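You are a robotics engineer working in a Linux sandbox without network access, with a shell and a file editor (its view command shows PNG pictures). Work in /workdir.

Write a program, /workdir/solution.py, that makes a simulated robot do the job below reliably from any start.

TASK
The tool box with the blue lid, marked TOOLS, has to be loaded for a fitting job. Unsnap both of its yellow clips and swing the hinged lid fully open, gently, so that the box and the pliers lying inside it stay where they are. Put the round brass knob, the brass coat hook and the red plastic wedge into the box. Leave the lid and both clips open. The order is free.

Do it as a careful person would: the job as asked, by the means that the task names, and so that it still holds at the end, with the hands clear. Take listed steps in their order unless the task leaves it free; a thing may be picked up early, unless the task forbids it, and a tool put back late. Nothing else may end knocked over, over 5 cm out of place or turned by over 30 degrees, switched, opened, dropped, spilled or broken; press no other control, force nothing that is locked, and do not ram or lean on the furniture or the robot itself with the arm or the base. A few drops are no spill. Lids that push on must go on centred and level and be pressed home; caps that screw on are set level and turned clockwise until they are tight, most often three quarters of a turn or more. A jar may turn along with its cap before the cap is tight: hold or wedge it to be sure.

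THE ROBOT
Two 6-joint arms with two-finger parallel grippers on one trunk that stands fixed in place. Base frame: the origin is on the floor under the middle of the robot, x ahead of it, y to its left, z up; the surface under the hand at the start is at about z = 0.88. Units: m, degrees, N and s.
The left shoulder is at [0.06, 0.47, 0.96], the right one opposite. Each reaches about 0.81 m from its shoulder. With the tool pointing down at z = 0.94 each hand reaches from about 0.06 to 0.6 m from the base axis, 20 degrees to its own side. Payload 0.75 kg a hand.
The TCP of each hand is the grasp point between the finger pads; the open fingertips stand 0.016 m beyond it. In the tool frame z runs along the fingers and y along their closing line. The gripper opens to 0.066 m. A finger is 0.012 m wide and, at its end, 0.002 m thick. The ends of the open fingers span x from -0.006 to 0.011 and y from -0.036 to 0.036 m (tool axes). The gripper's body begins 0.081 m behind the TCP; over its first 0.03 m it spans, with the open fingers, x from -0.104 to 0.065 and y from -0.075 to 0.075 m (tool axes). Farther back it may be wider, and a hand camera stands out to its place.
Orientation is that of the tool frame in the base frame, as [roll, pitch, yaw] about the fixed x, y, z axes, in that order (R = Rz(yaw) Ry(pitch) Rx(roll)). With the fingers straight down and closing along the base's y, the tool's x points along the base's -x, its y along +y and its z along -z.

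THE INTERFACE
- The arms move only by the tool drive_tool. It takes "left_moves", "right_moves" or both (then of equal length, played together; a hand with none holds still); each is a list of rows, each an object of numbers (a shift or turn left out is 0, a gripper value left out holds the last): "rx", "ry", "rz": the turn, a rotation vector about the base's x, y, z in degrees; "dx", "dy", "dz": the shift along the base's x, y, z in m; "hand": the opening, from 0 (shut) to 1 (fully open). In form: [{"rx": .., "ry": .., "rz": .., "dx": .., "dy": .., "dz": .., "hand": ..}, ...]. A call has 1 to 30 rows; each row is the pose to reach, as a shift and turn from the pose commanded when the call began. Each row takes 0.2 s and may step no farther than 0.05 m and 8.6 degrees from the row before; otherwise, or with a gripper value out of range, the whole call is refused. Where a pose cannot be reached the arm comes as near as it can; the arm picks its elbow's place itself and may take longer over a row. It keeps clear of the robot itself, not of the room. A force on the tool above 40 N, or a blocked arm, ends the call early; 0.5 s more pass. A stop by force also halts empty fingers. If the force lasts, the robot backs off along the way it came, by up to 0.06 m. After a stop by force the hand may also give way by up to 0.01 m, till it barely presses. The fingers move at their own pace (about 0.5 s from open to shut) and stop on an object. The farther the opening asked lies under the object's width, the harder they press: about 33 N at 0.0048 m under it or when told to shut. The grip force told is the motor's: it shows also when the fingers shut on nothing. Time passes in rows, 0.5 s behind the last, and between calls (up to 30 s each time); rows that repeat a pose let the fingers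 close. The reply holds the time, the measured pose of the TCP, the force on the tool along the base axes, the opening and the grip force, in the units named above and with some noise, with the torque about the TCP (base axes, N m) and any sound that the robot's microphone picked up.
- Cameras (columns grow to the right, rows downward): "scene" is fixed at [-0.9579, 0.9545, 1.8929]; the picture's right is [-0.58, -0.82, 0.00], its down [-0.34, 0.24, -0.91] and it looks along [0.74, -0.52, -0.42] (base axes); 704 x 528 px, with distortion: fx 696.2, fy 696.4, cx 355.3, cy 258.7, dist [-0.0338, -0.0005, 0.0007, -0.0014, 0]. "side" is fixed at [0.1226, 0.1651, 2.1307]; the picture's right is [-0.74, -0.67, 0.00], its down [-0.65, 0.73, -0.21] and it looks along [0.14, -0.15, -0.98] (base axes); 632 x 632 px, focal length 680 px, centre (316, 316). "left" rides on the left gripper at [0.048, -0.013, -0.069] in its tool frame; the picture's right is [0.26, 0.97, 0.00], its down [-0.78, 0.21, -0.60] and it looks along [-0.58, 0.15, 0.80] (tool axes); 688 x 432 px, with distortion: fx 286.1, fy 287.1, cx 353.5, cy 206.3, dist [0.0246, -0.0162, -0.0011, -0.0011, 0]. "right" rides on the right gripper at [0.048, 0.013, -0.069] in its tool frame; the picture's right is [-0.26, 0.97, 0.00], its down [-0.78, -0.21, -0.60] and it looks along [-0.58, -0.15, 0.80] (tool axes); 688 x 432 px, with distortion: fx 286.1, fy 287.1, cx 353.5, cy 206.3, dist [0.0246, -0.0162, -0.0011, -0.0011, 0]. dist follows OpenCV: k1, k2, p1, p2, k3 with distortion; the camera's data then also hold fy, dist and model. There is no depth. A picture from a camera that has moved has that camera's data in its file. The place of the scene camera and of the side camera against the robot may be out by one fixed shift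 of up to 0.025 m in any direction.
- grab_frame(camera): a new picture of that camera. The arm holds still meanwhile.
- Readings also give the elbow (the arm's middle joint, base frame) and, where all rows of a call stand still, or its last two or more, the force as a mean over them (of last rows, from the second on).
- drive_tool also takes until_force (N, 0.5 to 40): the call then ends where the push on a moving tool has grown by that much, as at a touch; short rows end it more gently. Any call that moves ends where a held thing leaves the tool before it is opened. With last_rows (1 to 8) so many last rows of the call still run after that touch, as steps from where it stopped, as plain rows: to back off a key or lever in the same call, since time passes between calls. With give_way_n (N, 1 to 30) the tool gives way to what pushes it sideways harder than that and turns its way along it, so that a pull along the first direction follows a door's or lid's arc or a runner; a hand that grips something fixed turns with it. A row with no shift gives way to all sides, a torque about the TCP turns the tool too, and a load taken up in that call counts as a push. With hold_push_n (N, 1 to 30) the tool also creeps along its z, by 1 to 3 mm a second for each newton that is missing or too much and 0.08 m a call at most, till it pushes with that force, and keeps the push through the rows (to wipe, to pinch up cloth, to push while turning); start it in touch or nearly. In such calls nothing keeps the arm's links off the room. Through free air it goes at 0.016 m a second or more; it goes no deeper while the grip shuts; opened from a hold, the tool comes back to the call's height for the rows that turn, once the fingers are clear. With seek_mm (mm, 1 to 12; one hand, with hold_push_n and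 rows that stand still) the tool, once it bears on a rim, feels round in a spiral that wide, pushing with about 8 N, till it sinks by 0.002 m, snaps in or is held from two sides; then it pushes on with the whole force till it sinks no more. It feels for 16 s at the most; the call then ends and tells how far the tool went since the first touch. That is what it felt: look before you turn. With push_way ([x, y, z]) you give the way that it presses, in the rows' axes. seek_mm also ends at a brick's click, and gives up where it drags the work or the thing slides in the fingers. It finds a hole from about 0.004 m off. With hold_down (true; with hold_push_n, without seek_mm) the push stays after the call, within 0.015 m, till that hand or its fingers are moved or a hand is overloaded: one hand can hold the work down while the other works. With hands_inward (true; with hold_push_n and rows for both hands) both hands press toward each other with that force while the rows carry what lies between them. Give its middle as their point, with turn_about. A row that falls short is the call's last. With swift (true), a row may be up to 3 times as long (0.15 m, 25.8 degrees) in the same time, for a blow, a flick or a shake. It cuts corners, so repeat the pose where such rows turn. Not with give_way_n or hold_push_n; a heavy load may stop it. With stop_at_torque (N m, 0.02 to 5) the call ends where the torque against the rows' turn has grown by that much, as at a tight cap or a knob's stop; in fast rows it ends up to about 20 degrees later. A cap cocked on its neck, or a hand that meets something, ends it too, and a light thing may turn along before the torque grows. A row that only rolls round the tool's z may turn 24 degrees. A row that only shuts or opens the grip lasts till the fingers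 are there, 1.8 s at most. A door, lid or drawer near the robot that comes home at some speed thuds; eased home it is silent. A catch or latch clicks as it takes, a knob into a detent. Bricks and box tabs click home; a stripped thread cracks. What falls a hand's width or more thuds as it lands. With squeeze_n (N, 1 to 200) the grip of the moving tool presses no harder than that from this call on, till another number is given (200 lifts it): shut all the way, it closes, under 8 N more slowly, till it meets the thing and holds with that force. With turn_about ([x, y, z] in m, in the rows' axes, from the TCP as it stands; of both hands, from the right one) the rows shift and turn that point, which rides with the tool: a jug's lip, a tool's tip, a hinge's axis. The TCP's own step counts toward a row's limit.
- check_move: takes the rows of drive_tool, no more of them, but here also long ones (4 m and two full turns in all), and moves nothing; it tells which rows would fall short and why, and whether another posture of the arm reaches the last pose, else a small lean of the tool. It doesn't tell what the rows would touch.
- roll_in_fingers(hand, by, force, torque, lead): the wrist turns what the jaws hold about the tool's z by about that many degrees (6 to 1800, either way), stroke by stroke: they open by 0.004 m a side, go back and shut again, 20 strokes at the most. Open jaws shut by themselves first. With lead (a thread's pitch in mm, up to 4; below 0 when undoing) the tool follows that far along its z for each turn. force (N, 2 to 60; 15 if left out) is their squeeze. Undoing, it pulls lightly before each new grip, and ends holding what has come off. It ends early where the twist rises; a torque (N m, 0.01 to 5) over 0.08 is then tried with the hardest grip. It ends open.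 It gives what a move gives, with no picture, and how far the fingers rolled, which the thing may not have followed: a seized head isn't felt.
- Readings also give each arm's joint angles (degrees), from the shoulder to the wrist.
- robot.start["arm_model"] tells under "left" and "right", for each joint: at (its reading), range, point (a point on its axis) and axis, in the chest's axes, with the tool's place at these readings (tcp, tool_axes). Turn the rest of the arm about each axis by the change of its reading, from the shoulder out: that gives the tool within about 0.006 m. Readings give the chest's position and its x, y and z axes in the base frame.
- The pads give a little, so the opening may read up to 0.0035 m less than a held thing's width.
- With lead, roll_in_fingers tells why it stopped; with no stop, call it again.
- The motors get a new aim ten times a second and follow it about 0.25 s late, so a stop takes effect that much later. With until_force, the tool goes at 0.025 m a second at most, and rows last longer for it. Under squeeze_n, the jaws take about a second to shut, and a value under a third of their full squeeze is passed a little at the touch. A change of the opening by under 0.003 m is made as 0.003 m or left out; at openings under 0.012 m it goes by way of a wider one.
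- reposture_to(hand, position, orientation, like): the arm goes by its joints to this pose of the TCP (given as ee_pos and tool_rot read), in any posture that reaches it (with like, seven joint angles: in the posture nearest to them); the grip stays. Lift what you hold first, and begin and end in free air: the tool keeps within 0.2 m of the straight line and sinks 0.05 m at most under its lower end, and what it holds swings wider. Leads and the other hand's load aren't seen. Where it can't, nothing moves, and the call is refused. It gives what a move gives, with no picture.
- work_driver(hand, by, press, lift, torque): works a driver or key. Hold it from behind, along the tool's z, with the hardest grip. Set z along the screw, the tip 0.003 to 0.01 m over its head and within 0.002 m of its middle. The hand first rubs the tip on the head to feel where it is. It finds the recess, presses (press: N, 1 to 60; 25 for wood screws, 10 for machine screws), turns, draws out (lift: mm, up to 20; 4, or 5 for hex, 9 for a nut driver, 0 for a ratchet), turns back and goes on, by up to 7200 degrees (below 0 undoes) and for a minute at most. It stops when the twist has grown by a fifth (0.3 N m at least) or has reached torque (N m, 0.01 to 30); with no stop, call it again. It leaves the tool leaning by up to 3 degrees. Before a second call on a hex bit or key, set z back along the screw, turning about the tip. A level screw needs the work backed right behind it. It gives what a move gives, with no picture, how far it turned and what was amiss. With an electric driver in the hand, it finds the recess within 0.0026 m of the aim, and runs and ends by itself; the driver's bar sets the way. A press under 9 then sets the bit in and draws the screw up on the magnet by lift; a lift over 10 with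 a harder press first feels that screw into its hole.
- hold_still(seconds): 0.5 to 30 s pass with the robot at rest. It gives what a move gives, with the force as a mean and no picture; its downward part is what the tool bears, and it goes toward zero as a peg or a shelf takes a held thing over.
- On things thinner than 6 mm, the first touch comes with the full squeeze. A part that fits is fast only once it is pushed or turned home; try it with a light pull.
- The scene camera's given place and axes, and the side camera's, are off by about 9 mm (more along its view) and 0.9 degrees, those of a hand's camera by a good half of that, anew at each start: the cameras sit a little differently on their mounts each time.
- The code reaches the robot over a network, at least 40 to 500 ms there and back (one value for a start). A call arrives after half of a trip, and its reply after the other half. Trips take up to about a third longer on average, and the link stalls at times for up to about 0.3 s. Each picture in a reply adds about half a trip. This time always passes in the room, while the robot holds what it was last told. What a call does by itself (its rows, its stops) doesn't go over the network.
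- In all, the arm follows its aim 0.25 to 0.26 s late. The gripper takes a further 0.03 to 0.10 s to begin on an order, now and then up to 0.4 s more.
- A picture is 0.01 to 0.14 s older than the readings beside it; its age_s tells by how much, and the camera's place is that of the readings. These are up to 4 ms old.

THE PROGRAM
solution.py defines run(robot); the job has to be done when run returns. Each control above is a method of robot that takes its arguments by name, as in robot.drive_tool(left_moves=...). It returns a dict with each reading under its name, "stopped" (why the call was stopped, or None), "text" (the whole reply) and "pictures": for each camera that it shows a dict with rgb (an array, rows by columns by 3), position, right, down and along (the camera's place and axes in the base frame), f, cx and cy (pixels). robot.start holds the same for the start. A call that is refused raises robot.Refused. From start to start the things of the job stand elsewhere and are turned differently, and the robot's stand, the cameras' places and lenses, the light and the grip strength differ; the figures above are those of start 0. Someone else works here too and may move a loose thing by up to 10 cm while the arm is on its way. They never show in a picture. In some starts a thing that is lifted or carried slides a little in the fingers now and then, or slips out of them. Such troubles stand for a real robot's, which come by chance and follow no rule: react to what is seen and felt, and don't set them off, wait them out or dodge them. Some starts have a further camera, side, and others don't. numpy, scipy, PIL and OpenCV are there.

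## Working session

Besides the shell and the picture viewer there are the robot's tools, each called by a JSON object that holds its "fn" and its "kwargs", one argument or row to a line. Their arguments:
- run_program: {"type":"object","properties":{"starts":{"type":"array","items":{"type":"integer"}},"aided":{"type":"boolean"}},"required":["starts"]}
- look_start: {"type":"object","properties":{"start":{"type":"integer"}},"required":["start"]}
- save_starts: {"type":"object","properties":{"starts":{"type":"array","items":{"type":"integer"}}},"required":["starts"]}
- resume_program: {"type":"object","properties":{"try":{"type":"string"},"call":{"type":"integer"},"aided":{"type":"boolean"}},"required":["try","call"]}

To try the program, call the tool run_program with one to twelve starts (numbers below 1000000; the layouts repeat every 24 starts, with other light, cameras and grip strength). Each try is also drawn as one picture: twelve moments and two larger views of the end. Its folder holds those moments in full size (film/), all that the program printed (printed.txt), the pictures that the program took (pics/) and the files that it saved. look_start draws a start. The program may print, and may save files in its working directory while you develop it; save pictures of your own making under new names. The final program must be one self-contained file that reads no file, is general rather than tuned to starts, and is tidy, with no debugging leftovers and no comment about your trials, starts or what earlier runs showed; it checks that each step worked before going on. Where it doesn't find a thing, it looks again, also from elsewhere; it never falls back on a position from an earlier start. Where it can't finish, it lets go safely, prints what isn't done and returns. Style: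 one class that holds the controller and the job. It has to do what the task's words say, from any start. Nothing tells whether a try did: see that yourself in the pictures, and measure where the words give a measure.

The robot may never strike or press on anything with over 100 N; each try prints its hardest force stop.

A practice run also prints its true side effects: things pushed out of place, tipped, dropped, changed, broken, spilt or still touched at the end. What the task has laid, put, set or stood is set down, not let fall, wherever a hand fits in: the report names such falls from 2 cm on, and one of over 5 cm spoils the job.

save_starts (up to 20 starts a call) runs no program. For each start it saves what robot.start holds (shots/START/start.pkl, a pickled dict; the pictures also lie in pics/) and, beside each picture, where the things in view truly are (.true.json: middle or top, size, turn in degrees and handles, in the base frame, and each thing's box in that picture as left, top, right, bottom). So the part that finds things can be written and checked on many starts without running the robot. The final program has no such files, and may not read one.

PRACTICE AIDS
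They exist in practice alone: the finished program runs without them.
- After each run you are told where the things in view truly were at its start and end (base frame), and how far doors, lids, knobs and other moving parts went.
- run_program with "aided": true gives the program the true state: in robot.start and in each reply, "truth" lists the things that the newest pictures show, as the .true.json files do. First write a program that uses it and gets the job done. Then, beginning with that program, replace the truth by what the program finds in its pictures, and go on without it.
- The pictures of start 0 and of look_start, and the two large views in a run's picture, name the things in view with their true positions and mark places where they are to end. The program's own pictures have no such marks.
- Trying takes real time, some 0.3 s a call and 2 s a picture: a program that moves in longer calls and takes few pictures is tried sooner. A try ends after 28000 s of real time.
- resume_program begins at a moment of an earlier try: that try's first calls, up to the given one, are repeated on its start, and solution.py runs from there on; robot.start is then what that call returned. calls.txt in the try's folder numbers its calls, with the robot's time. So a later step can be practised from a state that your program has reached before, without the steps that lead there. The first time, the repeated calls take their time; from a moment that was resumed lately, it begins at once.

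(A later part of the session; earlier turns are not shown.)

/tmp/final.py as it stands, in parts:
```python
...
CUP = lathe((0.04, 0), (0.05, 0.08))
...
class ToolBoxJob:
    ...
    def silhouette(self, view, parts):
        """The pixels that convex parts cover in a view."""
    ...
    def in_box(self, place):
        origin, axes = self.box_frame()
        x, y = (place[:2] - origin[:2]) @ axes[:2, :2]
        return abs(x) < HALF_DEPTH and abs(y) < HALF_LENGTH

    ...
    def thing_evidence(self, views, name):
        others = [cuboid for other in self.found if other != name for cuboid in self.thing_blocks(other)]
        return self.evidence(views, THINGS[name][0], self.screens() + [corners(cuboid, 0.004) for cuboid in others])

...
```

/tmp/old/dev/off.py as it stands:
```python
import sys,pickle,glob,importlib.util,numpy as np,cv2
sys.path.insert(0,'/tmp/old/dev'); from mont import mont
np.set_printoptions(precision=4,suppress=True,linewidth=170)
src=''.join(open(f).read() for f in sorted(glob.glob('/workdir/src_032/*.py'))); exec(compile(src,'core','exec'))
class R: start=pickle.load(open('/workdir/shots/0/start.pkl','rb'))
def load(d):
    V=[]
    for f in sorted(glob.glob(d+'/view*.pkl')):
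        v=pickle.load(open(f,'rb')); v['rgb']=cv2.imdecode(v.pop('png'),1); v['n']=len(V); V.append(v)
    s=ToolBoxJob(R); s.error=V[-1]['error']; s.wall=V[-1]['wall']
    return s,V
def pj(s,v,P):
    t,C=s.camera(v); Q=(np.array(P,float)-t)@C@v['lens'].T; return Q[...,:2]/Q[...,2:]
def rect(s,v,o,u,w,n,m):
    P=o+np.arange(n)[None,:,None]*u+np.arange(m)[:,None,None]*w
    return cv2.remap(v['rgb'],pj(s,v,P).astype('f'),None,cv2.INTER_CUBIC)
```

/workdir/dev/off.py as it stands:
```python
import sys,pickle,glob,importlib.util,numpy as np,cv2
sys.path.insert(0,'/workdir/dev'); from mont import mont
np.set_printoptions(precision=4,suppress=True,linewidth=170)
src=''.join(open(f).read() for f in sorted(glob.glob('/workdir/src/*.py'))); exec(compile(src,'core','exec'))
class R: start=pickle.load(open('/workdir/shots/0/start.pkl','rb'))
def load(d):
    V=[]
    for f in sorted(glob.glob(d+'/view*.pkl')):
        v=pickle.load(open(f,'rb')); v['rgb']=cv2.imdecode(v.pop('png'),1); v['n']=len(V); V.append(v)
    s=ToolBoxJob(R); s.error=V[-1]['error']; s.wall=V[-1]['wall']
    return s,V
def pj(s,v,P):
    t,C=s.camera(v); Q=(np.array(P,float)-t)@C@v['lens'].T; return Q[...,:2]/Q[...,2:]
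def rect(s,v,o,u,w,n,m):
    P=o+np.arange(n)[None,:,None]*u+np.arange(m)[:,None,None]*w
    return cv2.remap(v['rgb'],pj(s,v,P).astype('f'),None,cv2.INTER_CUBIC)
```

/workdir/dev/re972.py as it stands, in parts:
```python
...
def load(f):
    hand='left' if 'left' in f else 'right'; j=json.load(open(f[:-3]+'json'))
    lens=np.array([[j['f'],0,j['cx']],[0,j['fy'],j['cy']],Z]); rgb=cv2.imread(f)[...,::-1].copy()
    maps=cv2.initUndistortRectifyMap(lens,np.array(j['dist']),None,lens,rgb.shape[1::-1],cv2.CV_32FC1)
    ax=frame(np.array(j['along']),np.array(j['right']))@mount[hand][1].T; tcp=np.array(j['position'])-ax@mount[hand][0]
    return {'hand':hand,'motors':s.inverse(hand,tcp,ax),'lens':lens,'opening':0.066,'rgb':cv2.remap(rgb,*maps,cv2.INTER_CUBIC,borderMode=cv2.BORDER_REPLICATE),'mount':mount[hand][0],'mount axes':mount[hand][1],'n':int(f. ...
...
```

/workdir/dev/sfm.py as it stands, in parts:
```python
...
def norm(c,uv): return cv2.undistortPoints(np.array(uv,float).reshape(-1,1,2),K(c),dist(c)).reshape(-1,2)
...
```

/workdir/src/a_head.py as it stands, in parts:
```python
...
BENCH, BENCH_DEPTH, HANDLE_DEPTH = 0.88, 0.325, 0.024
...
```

View /workdir/m.png

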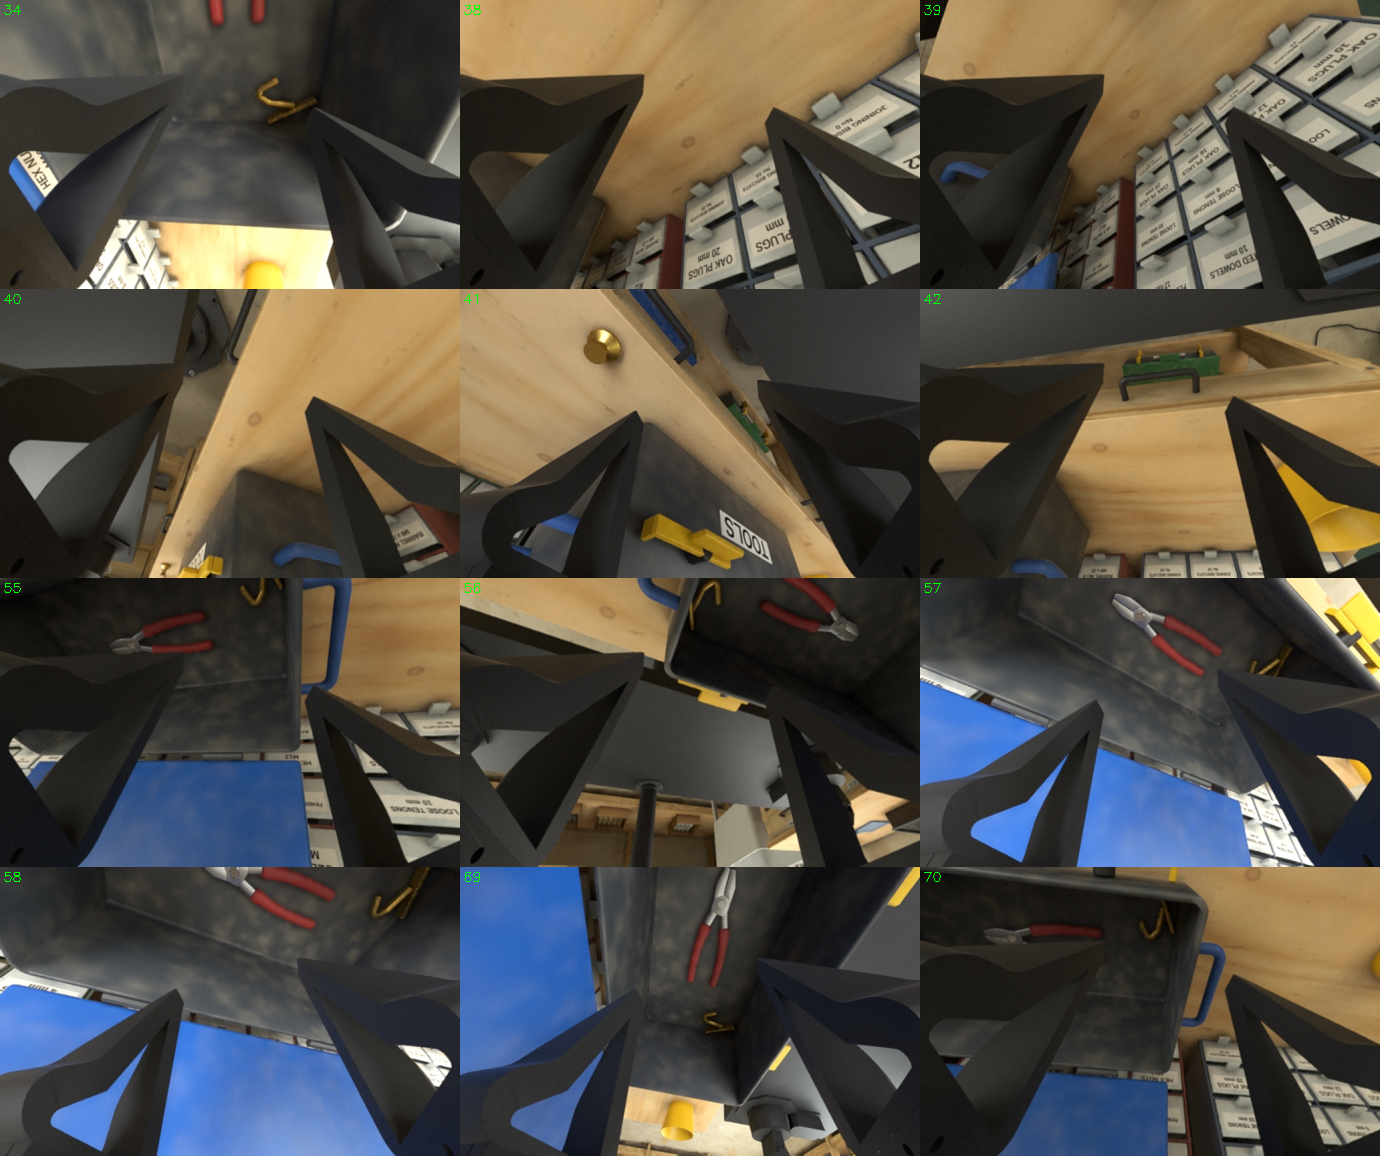

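```bash
cd /workdir/dev && cat > ph.py <<'E'
from p1 import *
import pickle
from scipy.ndimage import maximum_filter
# peak strengths, clipped share and ring evidence for true and false spots
def strengths(s,maps):
    xs, ys = np.arange(0.15, 0.75, 0.004), np.arange(-1.0, 0.8, 0.004)
    points = np.dstack([*np.meshgrid(xs, ys, indexing="ij"), np.full((len(xs), len(ys)), BENCH+.008)])
    view,evidence=maps[0]
    pixels = ((points - view["place"]) @ view["projection"]).astype(np.float32)
    pixels = np.where(pixels[..., 2:] > 0.01, pixels[..., :2] / np.maximum(pixels[..., 2:], 0.01), -9)
    level = cv2.dilate(cv2.remap(evidence, pixels, None, cv2.INTER_LINEAR), np.ones((3, 3)))
    patches = cv2.GaussianBlur(np.maximum(level / ((level!=0) + 0.5), 0), (0, 0), .04 / 0.012)
    tops = np.argwhere((patches == cv2.dilate(patches, np.ones((11, 11)))) & (patches > 0.02))
    return [(points[i, j, :2],patches[i,j]) for i, j in sorted(tops, key=lambda top: -patches[tuple(top)])[:3]]
for d in sys.argv[1:]:
    s,V=load(d); s.white=V[-1]['white']
    for v in V[20:]:
        if v['tag']!='locate': continue
        s.box=v['box']; s.lid=v['lid']; s.clips=v['clips']; s.cups=v['cups']; s.found={k:x for k,x in v['found'].items() if k=='pliers'}
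        m=s.thing_evidence([v],'coat hook'); out=''
        for sp,val in strengths(s,m):
            t=[n for n in('coat hook','cabinet knob') if n in v['truth'] and np.linalg.norm(sp-v['truth'][n]['centre'][:2])<.04]
            mask=s.silhouette(v,[CUP[0]*[.5,.5,.1]+[*sp,BENCH]])>0; pos=mask&(m[0][1]>0)
            print('T' if t else 'F',t[0][:4] if t else '----','in' if s.in_box(sp) else 'on' if s.wall-.325<sp[0]<s.wall else 'off','%.2f'%val,'clip %.2f'%((v['rgb'][pos].max(1)>=250).mean() if pos.any() else 0),'dist %.2f'%np.linalg.norm(v['place']-[*sp,BENCH]),d[-8:],v['n'],sp.round(2))
E
python3 ph.py ../runs/035_start9{71,72,79,94} ../runs/033_start970 > /tmp/ph.txt; grep ^T /tmp/ph.txt | sort -k4 -n | awk 'NR<=12 || $6>0.05'; echo; grep -c ^T /tmp/ph.txt; grep -c ^F /tmp/ph.txt; grep ^F /tmp/ph.txt | sort -k4 -n -r | head -45;  grep ^F /tmp/ph.txt | awk '{print $3}' | sort | uniq -c
```

```text
T cabi on 0.13 clip 0.00 dist 0.20 start972 20 [ 0.31 -0.42]
T cabi on 0.18 clip 0.00 dist 0.21 start972 33 [ 0.31 -0.41]
T cabi on 0.19 clip 0.00 dist 0.24 start970 44 [ 0.45 -0.53]
T coat in 0.21 clip 0.00 dist 0.65 start971 63 [0.37 0.05]
T cabi on 0.24 clip 0.00 dist 0.23 start971 71 [ 0.29 -0.38]
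T coat in 0.25 clip 0.00 dist 0.38 start971 57 [0.34 0.06]
T coat in 0.27 clip 0.00 dist 0.32 start971 56 [0.38 0.04]
T coat in 0.27 clip 0.00 dist 0.64 start971 64 [0.37 0.05]
T cabi on 0.37 clip 0.12 dist 0.34 start971 62 [ 0.28 -0.38]
T coat in 0.37 clip 0.00 dist 0.48 start971 61 [0.37 0.06]
T cabi on 0.39 clip 0.00 dist 0.77 start971 46 [ 0.28 -0.36]
T coat in 0.40 clip 0.00 dist 0.36 start971 59 [0.37 0.06]
T cabi on 0.41 clip 0.06 dist 0.69 start971 40 [ 0.28 -0.37]
T cabi on 0.42 clip 0.06 dist 0.19 start972 22 [ 0.3  -0.41]
T cabi on 0.42 clip 0.11 dist 0.21 start979 44 [ 0.35 -0.4 ]
T cabi on 0.43 clip 0.06 dist 0.20 start970 22 [ 0.44 -0.53]
T cabi on 0.44 clip 0.10 dist 0.21 start971 22 [ 0.27 -0.38]
T cabi on 0.44 clip 0.12 dist 0.21 start979 22 [ 0.35 -0.4 ]
T cabi on 0.46 clip 0.06 dist 0.23 start971 43 [ 0.28 -0.38]
T coat in 0.46 clip 0.09 dist 0.22 start970 41 [ 0.49 -0.08]
T cabi on 0.47 clip 0.60 dist 0.38 start971 61 [ 0.27 -0.38]

54
66
F ---- on 0.64 clip 1.00 dist 0.45 start971 34 [0.49 0.35]
F ---- on 0.63 clip 1.00 dist 0.55 start971 34 [0.54 0.46]
F ---- on 0.63 clip 1.00 dist 0.50 start971 34 [0.53 0.41]
F ---- on 0.33 clip 1.00 dist 0.57 start971 59 [0.31 0.35]
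F ---- off 0.28 clip 0.00 dist 0.22 start979 36 [0.22 0.14]
F ---- off 0.24 clip 0.00 dist 0.26 start972 37 [ 0.21 -0.29]
F ---- off 0.22 clip 0.00 dist 0.25 start971 48 [ 0.19 -0.26]
F ---- off 0.22 clip 0.00 dist 0.22 start970 34 [0.23 0.14]
F ---- off 0.21 clip 0.00 dist 0.25 start971 47 [ 0.19 -0.3 ]
F ---- off 0.20 clip 0.00 dist 0.28 start971 46 [0.2  0.17]
F ---- off 0.20 clip 0.00 dist 0.27 start971 45 [0.21 0.12]
F ---- on 0.19 clip 0.98 dist 0.20 start979 22 [ 0.3  -0.41]
F ---- off 0.19 clip 0.00 dist 0.25 start971 46 [0.2  0.23]
F ---- off 0.19 clip 0.00 dist 0.23 start971 45 [0.21 0.18]
F ---- off 0.19 clip 0.00 dist 0.20 start971 42 [0.19 0.25]
F ---- off 0.18 clip 0.00 dist 0.63 start971 40 [ 0.23 -0.3 ]
F ---- off 0.18 clip 0.00 dist 0.28 start971 48 [ 0.18 -0.22]
F ---- off 0.18 clip 0.00 dist 0.26 start979 21 [0.27 0.2 ]
F ---- off 0.18 clip 0.00 dist 0.25 start970 37 [ 0.29 -0.04]
F ---- off 0.17 clip 0.00 dist 0.22 start970 37 [0.29 0.01]
F ---- off 0.16 clip 0.00 dist 0.48 start994 35 [ 0.15 -0.69]
F ---- off 0.16 clip 0.00 dist 0.22 start971 41 [ 0.21 -0.24]
F ---- off 0.16 clip 0.00 dist 0.21 start971 47 [ 0.19 -0.39]
F ---- off 0.15 clip 0.00 dist 0.52 start979 31 [ 0.27 -0.3 ]
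F ---- off 0.14 clip 0.00 dist 0.20 start971 44 [ 0.19 -0.31]
F ---- off 0.14 clip 0.00 dist 0.20 start971 42 [0.19 0.31]
F ---- on 0.13 clip 0.00 dist 0.31 start972 33 [ 0.57 -0.5 ]
F ---- off 0.13 clip 0.00 dist 0.30 start971 47 [ 0.19 -0.66]
F ---- off 0.13 clip 0.00 dist 0.19 start971 44 [ 0.19 -0.26]
F ---- on 0.12 clip 0.00 dist 0.52 start971 50 [0.55 0.62]
F ---- off 0.12 clip 0.00 dist 0.74 start979 31 [ 0.28 -0.52]
F ---- off 0.12 clip 0.00 dist 0.20 start971 45 [0.21 0.26]
F ---- off 0.11 clip 0.00 dist 0.27 start971 22 [ 0.19 -0.23]
F ---- off 0.11 clip 0.00 dist 0.25 start979 29 [0.29 0.14]
F ---- off 0.11 clip 0.00 dist 0.24 start971 22 [ 0.23 -0.27]
F ---- on 0.10 clip 0.00 dist 0.42 start979 48 [ 0.29 -0.54]
F ---- on 0.10 clip 0.00 dist 0.36 start972 37 [ 0.57 -0.31]
F ---- off 0.10 clip 0.00 dist 0.29 start994 39 [ 0.29 -0.41]
F ---- off 0.10 clip 0.00 dist 0.27 start972 20 [ 0.57 -0.51]
F ---- off 0.10 clip 0.00 dist 0.19 start971 43 [ 0.2  -0.46]
F ---- off 0.09 clip 0.00 dist 0.58 start971 39 [ 0.58 -0.06]
F ---- off 0.09 clip 0.00 dist 0.20 start971 43 [ 0.2  -0.41]
F ---- off 0.08 clip 0.00 dist 0.51 start994 35 [ 0.15 -0.79]
F ---- off 0.08 clip 0.00 dist 0.39 start971 51 [0.24 0.57]
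F ---- off 0.08 clip 0.00 dist 0.38 start971 56 [0.23 0.24]
     53 off
     13 on
```

```bash
cd /workdir; ls; wc -l src/*.py; cat src/a_head.py src/b_arm.py
```

```text
__pycache__
dev
final_024.py
final_030.py
final_032.py
m.png
m972.png
pics
runs
shots
solution.py
src
src_017
src_019
src_020
src_024
src_032
start0
  116 src/a_head.py
   52 src/a_things.py
  254 src/b_arm.py
   97 src/c_cal.py
  245 src/d_see.py
  118 src/e_plan.py
  271 src/f_job.py
    4 src/g_run.py
 1157 total
"""Opens the tool box with the blue lid and sets the knob, the coat hook and the wedge into it.

Lengths are in metres and angles in radians, in the robot's base frame. The box's own frame has
its origin on the bench under its middle, x toward the hinge and y along the hinge.
"""
import contextlib
import itertools

import cv2
import numpy as np
from scipy.sparse.csgraph import dijkstra
from scipy.spatial.transform import Rotation

DEG = np.pi / 180
X, Y, Z = np.eye(3)
HANDS, SIDES = ("left", "right"), {1: "left", -1: "right"}
# The bench's height, its depth from the front edge to the drawers' handles, and how far those stand out.
BENCH, BENCH_DEPTH, HANDLE_DEPTH = 0.88, 0.325, 0.024
LOAD = ("wedge", "coat hook", "knob")
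# The last stretch toward a thing, what each finger opens to let go of it, and the opening that lifts the lid.
APPROACH, RELEASE, LID_OPENING = 0.045, 0.006, 0.03
# How far the fingertips are sent past a surface that they are to rest on, as its height is not known exactly.
DIP = 0.009
# A plan's price is counted as handy up to the first of these, and rules it out from the second on.
HANDY, BARRED = 2.5, 100.0

# The arms. A posture is six joint angles, counted the same way round on both arms.
UPPER_ARM = np.array([0.06, 0.0, 0.3])
FOREARM, WRIST_TO_TCP, TIP, FULL_OPENING = 0.3, 0.1997, 0.016, 0.066
WRIST_TO_TOOL, DOWN = np.array([Z, Y, -X]), np.array([-X, Y, -Z])
LOWEST = np.array([-170, -98, 16, -165, 14, -168]) * DEG
HIGHEST = np.array([170, 66, 160, 165, 120, 168]) * DEG
# With the elbow straighter than this, the joints' friction shows as large forces and errors of height.
STRETCHED = 55 * DEG
MIRROR = {"left": np.ones(6), "right": np.array([-1, 1, 1, -1, 1, -1])}
REST = np.array([0, -19, 91, 0, 109, 0]) * DEG
SURVEY = np.array([
    [90, -60, 130, -75, 90, -90], [40, -25, 85, -60, 110, -95], [10, -15, 65, -60, 110, -60],
    [-25, -20, 105, -70, 35, -75], [-55, -20, 105, 5, 30, -65], [-65, 0, 85, 55, 80, -95],
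    [-60, 0, 50, 15, 95, -60], [-55, -30, 100, 30, 90, 10], [-85, -10, 100, 85, 90, 90]]) * DEG
# What a joint trails its order by: against the way that it turns, and by the arm's weight.
FRICTION = np.array([0.2, 0.65, 0.4, 0.25, 0.05, 0.1]) * DEG
SAG, SAG_BY_REACH = np.array([0, 0, -0.3, 0, 0, 0]) * DEG, np.array([0, -1.6, 0, 0, 0, 0]) * DEG
# Likely size of an arm's errors: six joint zeros, then the shift and turn of its camera's mount.
ERROR_SPREAD = np.r_[np.array([0.6, 0.6, 0.6, 2.5, 2.5, 2.5]) * DEG, [0.006] * 3, [0.6 * DEG] * 3]
# The gripper as spheres (x, y, z, radius) in the tool frame; a finger's y counts from its pad.
FINGER = np.array([[x, 0.001 + 0.22 * back, TIP - back, 0.001 + 0.22 * back]
                   for back in (0.001, 0.008, 0.016, 0.027, 0.04, 0.058, 0.078) for x in (-0.005, 0.007)])
PALM = np.array([[x, y, -0.096, 0.016] for x in (-0.01, 0.01) for y in np.linspace(-0.06, 0.06, 7)]
                + [[0.046, y, -0.078, 0.019] for y in (-0.014, 0.014)] + [[0.03, 0, -0.098, 0.022]]
                + [[-0.083, y, -0.106, 0.026] for y in (-0.008, 0.008)] + [[-0.05, 0, -0.112, 0.026]]
                + [[0, 0, z, 0.036] for z in (-0.125, -0.15, -0.175)])

# The tool box.
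HALF_DEPTH, HALF_LENGTH, HEIGHT, WALL = 0.1, 0.1925, 0.16, 0.005
HINGE = np.array([0.104, 0.0, HEIGHT])
LID_RADIUS, LID_THICKNESS = 0.208, 0.016
# The lid's angle at its stop, and the one from which a hand can pass it.
LID_OPEN, LID_CLEAR = 100 * DEG, 75 * DEG
TAB_RADIUS, TAB_STEP = 0.229, 0.009
CLIP_PIVOT, CLIP_OPEN, FIN_FRONT = np.array([-0.116, 0.12, 0.12]), 90 * DEG, -0.139


def unit(vector):
    return vector / np.linalg.norm(vector, axis=-1, keepdims=True)


def turn(axis, angle):
    """Rotation matrices about the x (0), y (1) or z (2) axis."""
    i, j = (axis + 1) % 3, (axis + 2) % 3
    matrix = np.zeros(np.shape(angle) + (3, 3))
    matrix[..., axis, axis] = 1
    matrix[..., i, i] = matrix[..., j, j] = np.cos(angle)
    matrix[..., j, i], matrix[..., i, j] = np.sin(angle), -np.sin(angle)
    return matrix


def frame(z, x):
    """The axes with z as given and x as near as can be to the given one."""
    z = unit(z)
    y = unit(np.cross(z, x))
    return np.stack([np.cross(y, z), y, z], axis=-1)


def flip(matrix):
    return np.swapaxes(matrix, -1, -2)


def apply(matrix, vector):
    return (matrix @ np.asarray(vector)[..., None])[..., 0]


def grid(*ranges):
    return np.array(list(itertools.product(*ranges)), float)


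def block(low, high, origin=np.zeros(3), axes=np.eye(3)):
    """A cuboid (middle, axes, half sizes) from two corners given in some frame."""
    low, high = np.array(low, float), np.array(high, float)
    return origin + axes @ (low + high) / 2, axes, abs(high - low) / 2


def distance_to(blocks, points):
    """The signed distance from each point to the nearest of the cuboids."""
    nearest = np.full(points.shape[:-1], np.inf)
    for middle, axes, half in blocks:
        x, y, z = np.moveaxis(abs((points - middle) @ axes) - half, -1, 0)
        outside = np.sqrt(np.maximum(x, 0) ** 2 + np.maximum(y, 0) ** 2 + np.maximum(z, 0) ** 2)
        nearest = np.minimum(nearest, outside + np.minimum(np.maximum(np.maximum(x, y), z), 0))
    return nearest


def price(*concerns):
    """Concerns run from 0 (none) to 1 (the most allowed); any beyond that makes the price exceed BARRED."""
    concerns = np.maximum(np.broadcast_arrays(*concerns), 0)
    return (concerns ** 2).sum(0) + BARRED * (concerns.max(0) > 1)


class ToolBoxJob:
    """The controller and the job. A step that cannot be carried out raises RuntimeError."""

    def __init__(self, robot):
        self.robot = robot
        self.state = robot.start
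        self.random = np.random.default_rng(0)
        chest = np.array(self.state["chest position"])
        self.shoulder = {hand: chest + self.state["arm_model"][hand]["point"][1] for hand in HANDS}
        self.error = {hand: np.zeros(12) for hand in HANDS}
        self.aim = {hand: self.motors(hand) for hand in HANDS}
        self.target = dict(self.aim)
        self.lean = {hand: np.zeros(6) for hand in HANDS}
        self.trim = {hand: np.zeros(6) for hand in HANDS}
        self.load = {hand: np.zeros((0, 4)) for hand in HANDS}
        self.white = {}
        self.wall = None
        self.box = None
        self.sightings = []
        self.lid = 0.0
        self.clips = dict.fromkeys(SIDES, 0.0)
        self.cups = []
        self.found = {}
        self.held = None

    # ---------------------------------------------------------------- kinematics

    def forward(self, hand, posture):
        """TCP, tool axes, elbow and wrist for one posture or an array of them."""
        q = np.moveaxis(posture, -1, 0)
        upper = turn(2, q[0]) @ turn(1, q[1])
        fore = upper @ turn(1, q[2] - np.pi / 2)
        axes = fore @ turn(0, q[3]) @ turn(1, q[4]) @ turn(0, q[5]) @ WRIST_TO_TOOL
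        elbow = self.shoulder[hand] + upper @ UPPER_ARM
        wrist = elbow + FOREARM * fore[..., 0]
        return wrist + WRIST_TO_TCP * axes[..., 2], axes, elbow, wrist

    def inverse(self, hand, tcp, axes):
        """The postures for tool poses; for a pose out of reach the arm is left stretched."""
        x, y, z = np.moveaxis(tcp - WRIST_TO_TCP * axes[..., 2] - self.shoulder[hand], -1, 0)
        out, upper = np.hypot(x, y), np.linalg.norm(UPPER_ARM)
        span = np.hypot(out, z)
        bend = np.arccos(np.clip((upper ** 2 + span ** 2 - FOREARM ** 2) / (2 * upper * span), -1, 1))
        swing, lift = np.arctan2(y, x), np.arctan2(out, z) - bend - np.arctan2(UPPER_ARM[0], UPPER_ARM[2])
        elbow = turn(1, lift) @ UPPER_ARM
        pitch = np.arctan2(elbow[..., 2] - z, out - elbow[..., 0])
        m = flip(turn(2, swing) @ turn(1, pitch)) @ axes @ WRIST_TO_TOOL.T
        return np.stack([swing, lift, pitch - lift + np.pi / 2, np.arctan2(m[..., 1, 0], -m[..., 2, 0]),
                         np.arccos(np.clip(m[..., 0, 0], -1, 1)), np.arctan2(m[..., 0, 1], m[..., 0, 2])], -1)

    @staticmethod
    def slack(posture):
        """How far postures keep from the joint limits and from folding the hand onto the forearm."""
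        limits = np.minimum(posture - LOWEST, HIGHEST - posture).min(-1)
        return np.minimum(limits, np.maximum(140 * DEG - abs(posture[..., 5]), 90 * DEG - posture[..., 4]))

    def motors(self, hand):
        axes = Rotation.from_euler("xyz", self.state[hand + "_tool_rot"], degrees=True).as_matrix()
        return self.inverse(hand, np.array(self.state[hand + "_ee_pos"]), axes)

    def posture(self, hand):
        return self.motors(hand) + self.error[hand][:6]

    def pose(self, hand):
        return self.forward(hand, self.posture(hand))[:2]

    def width(self, hand):
        return self.state[hand + "_width"]

    # ---------------------------------------------------------------- room to move

    def box_frame(self, box=None):
        x, y, yaw = self.box if box is None else box
        return np.array([x, y, BENCH]), turn(2, yaw)

    def lid_frame(self, angle, box=None):
        origin, axes = self.box_frame(box)
        return origin + axes @ HINGE, axes @ turn(1, angle)

    def box_blocks(self):
        """The walls, handles, clips and lid of the box."""
        place, blocks = self.box_frame(), []
        for side in SIDES:
            clip_top = 0.13 if self.clips[side] > 75 * DEG else 0.178
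            blocks += [
                block([side * (HALF_DEPTH - WALL), -HALF_LENGTH, 0], [side * HALF_DEPTH, HALF_LENGTH, HEIGHT], *place),
                block([-HALF_DEPTH, side * (HALF_LENGTH - WALL), 0], [HALF_DEPTH, side * HALF_LENGTH, HEIGHT], *place),
                block([-0.055, side * HALF_LENGTH, 0.105], [0.055, side * 0.246, 0.119], *place),
                block([FIN_FRONT, side * 0.085, 0.085], [-HALF_DEPTH, side * 0.178, clip_top], *place)]
        place = self.lid_frame(self.lid)
        return blocks + [block([-LID_RADIUS, -0.196, 0], [0, 0.196, LID_THICKNESS], *place),
                         block([-TAB_RADIUS, -0.04, TAB_STEP], [-LID_RADIUS, 0.04, LID_THICKNESS], *place)]

    def room_blocks(self, without=None):
        """The drawer fronts, the robot's own stand and whatever is on the bench beside the box."""
        blocks = [block([self.wall, -2, 0], [2, 2, 2]), block([-0.3, -0.04, 0], [-0.08, 0.04, 2])]
        blocks += [block([-0.14, -0.09, -0.2], [0.08, 0.09, 0.02], self.shoulder[hand]) for hand in HANDS]
        for x, y in self.cups:
            blocks += [block([-0.05, -0.029, 0], [0.05, 0.029, 0.08], np.array([x, y, BENCH]), turn(2, angle * DEG))
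                       for angle in (0, 60, 120)]
        return blocks + [cuboid for name in self.found if name != without for cuboid in self.thing_blocks(name)]

    def clearance(self, hand, postures, blocks, opening=FULL_OPENING, tips_down=False):
        """The least gap to the blocks and the bench in each posture; tips_down lets the tips touch the bench."""
        finger = FINGER + [0, opening / 2, 0, 0]
        spheres = np.vstack([PALM, finger, finger * [1, -1, 1, 1], self.load[hand]])
        tcp, axes, elbow, wrist = self.forward(hand, postures)
        forearm = wrist[:, None] + (elbow - wrist)[:, None] * np.linspace(0, 1, 7)[:, None]
        centres = np.concatenate([forearm, tcp[:, None] + spheres[:, :3] @ flip(axes)], axis=1)
        radii = np.r_[np.full(7, 0.04), spheres[:, 3]]
        height = (centres[..., 2] - radii - BENCH)[:, :7 + len(PALM) if tips_down else None]
        return np.minimum((distance_to(blocks, centres) - radii).min(1), height.min(1))

    def route(self, hand, goal):
        """Postures that lead from the present one to the goal, well clear of everything."""
        blocks, start = self.room_blocks() + self.box_blocks(), self.posture(hand)
        ends = np.array([start, goal])
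        end_gaps, end_slack = self.clearance(hand, ends, blocks, self.width(hand)), min(self.slack(ends).min(), 0)
        end_tcps, end_axes = self.forward(hand, ends)[:2]

        def free(a, b):
            path = np.linspace(a, b, 3 + int(abs(b - a).max() / (2 * DEG)))
            away = np.linalg.norm(self.forward(hand, path)[0][:, None] - end_tcps, axis=2)
            needed = np.minimum((end_gaps - 0.25 * abs(end_gaps) - 0.002 + 0.2 * away).min(1), 0.035)
            return (self.slack(path).min() >= end_slack - 1e-6
                    and (self.clearance(hand, path, blocks, self.width(hand)) >= needed).all())

        if free(start, goal):
            return [goal]
        shifts = grid((0, -0.04, -0.09), (0,), (0, 0.05, 0.1, 0.16, 0.22))[1:, None]
        raised = self.inverse(hand, end_tcps + shifts, end_axes).reshape(-1, 6)
        # A load is kept over the bench, and low.
        hindmost, ceiling = (end_tcps[:, 0].min() - 0.01, end_tcps[:, 2].max()) if len(self.load[hand]) else (-9, 9)
        for spread in (15 * DEG, 30 * DEG):
            strewn = start + (goal - start) * self.random.random((250, 1)) + self.random.normal(0, spread, (250, 6))
            nodes = np.vstack([raised, REST, strewn])
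            nodes = nodes[self.forward(hand, nodes)[0][:, 0] > hindmost]
            nodes = nodes[(self.slack(nodes) > 0) & (self.clearance(hand, nodes, blocks, self.width(hand)) > 0.02)]
            nodes = np.vstack([ends, nodes[:70]])
            toll = 0.15 + 5 * np.maximum(self.forward(hand, nodes)[0][:, 2] - ceiling, 0)
            cost = toll[:, None] + toll + np.linalg.norm((nodes[:, None] - nodes) * [2, 2, 2, 1, 1, 0.5], axis=2)
            checked = {}
            while True:
                before = dijkstra(cost, indices=1, return_predecessors=True)[1]
                if before[0] < 0:
                    break
                chain = [0]
                while chain[-1] != 1:
                    chain.append(before[chain[-1]])
                for i, j in zip(chain, chain[1:]):
                    if (i, j) not in checked:
                        checked[i, j] = checked[j, i] = free(nodes[i], nodes[j])
                    if not checked[i, j]:
                        cost[i, j] = cost[j, i] = 0
                        break
                else:
                    return list(nodes[chain[1:]])
        raise RuntimeError(f"the {hand} arm has no free way")

    # ---------------------------------------------------------------- moving

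    def borne(self, hand, postures):
        """The motor postures under which the arm, sagging, takes these postures."""
        reach = np.linalg.norm((self.forward(hand, postures)[3] - self.shoulder[hand])[..., :2], axis=-1)
        return postures - self.error[hand][:6] + SAG + reach[..., None] * SAG_BY_REACH

    def orders(self, hand, path):
        """Motor postures that bring the soft, sticky joints along a path, in twenty steps to each leg."""
        legs = zip([self.target[hand], *path], path)
        postures = np.vstack([self.target[hand]] + [np.linspace(a, b, 21)[1:] for a, b in legs])
        leans = [self.lean[hand]]
        for change in np.diff(postures, axis=0):
            leans.append(np.clip(leans[-1] + change / (0.15 * DEG), -1, 1))
        self.target[hand], self.lean[hand] = postures[-1], leans[-1]
        return np.vstack([self.aim[hand], (self.borne(hand, postures) + FRICTION * leans)[1:]])

    def drive(self, paths, opening=None, step=0.035):
        """Moves one hand or both through postures."""
        orders, effort = {hand: self.orders(hand, path) for hand, path in paths.items()}, 1e-6
        for hand, motors in orders.items():
            tcp, axes = self.forward(hand, motors)[:2]
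            turned = Rotation.from_matrix(axes[1:] @ flip(axes[:-1])).magnitude()
            effort = np.maximum(effort, np.max([np.linalg.norm(np.diff(tcp, axis=0), axis=1) / step, turned / (7 * DEG),
                                                abs(np.diff(motors, axis=0)).max(1) / (9 * DEG)], axis=0))
        clock = np.r_[0, np.cumsum(effort)]
        ticks = np.linspace(0, clock[-1], int(np.ceil(clock[-1])) + 1)[1:]
        grip = {} if opening is None else {"hand": float(np.clip(opening / FULL_OPENING, 0, 1))}
        for part in np.array_split(ticks, int(np.ceil(len(ticks) / 25))):
            moves = {}
            for hand, motors in orders.items():
                rows = np.stack([np.interp(part, clock, joint) for joint in motors.T], axis=1)
                tcp, axes = self.forward(hand, np.vstack([self.aim[hand], rows]))[:2]
                values = np.c_[tcp - tcp[0], Rotation.from_matrix(axes @ axes[0].T).as_rotvec(degrees=True)][1:]
                moves[hand + "_moves"] = [dict(zip(("dx", "dy", "dz", "rx", "ry", "rz"), row), **grip)
                                          for row in values.tolist()]
                self.aim[hand] = rows[-1]
            try:
                self.state = self.robot.drive_tool(**moves)
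                trouble = self.state["stopped"]
            except self.robot.Refused as refusal:
                trouble = f"refused: {refusal}"
            if trouble:
                for hand in paths:
                    self.target[hand], self.trim[hand] = self.posture(hand), np.zeros(6)
                    self.aim[hand], self.lean[hand] = self.borne(hand, self.target[hand]), np.zeros(6)
                raise RuntimeError(f"a move was {trouble}")

    def grip(self, hand, opening):
        self.drive({hand: [self.target[hand]]}, opening)
        return self.width(hand)

    def park(self, hand):
        if abs(self.target[hand] - REST).max() > 1 * DEG:
            self.drive({hand: self.route(hand, REST)})

    def travel(self, hand, goal):
        """Moves a hand through free air, with the other one out of its way."""
        self.park(HANDS[hand == "left"])
        self.trim[hand] = np.zeros(6)
        self.drive({hand: self.route(hand, goal)})

    def settle(self, hand, tcp, axes, within=0.0015):
        """Takes up what the soft joints have left between the tool and a pose in free air."""
        goal = self.inverse(hand, tcp, axes)
        for _ in range(3):
            if np.linalg.norm(self.pose(hand)[0] - tcp) < within:
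                break
            self.trim[hand] = np.clip(self.target[hand] - self.posture(hand), -2.5 * DEG, 2.5 * DEG)
            self.drive({hand: [goal + self.trim[hand]]})

    def slide(self, hand, tcp, axes, step=0.012):
        """Moves the tool along a straight line."""
        start, start_axes = self.forward(hand, self.target[hand] - self.trim[hand])[:2]
        share = np.linspace(0, 1, 7)[1:, None]
        between = Rotation.from_rotvec(share * Rotation.from_matrix(axes @ start_axes.T).as_rotvec()).as_matrix()
        path = self.inverse(hand, start + share * (tcp - start), between @ start_axes)
        self.drive({hand: path + self.trim[hand]}, step=step)

    def touch_down(self, hand, tcp, axes):
        """Feels for the surface that is about under the fingertips, and eases off till they barely press on it."""
        with contextlib.suppress(RuntimeError):
            self.slide(hand, tcp - DIP * Z, axes, step=0.003)
        self.slide(hand, np.r_[tcp[:2], self.pose(hand)[0][2] - 0.002], axes, step=0.005)

    def back_off(self, hand):
        """Draws the tool back along itself, as far as that gains it room."""
        tcp, axes = self.pose(hand)
        path = self.inverse(hand, tcp - np.linspace(0, 0.2, 11)[:, None] * axes[:, 2], axes)
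        path = path[:max(1, np.cumprod(self.slack(path) > 0).sum())]
        gaps = self.clearance(hand, path, self.room_blocks() + self.box_blocks(), self.width(hand))
        self.trim[hand] = np.zeros(6)
        self.drive({hand: path[:np.minimum(gaps, 0.025).argmax() + 1]}, step=0.015)
```

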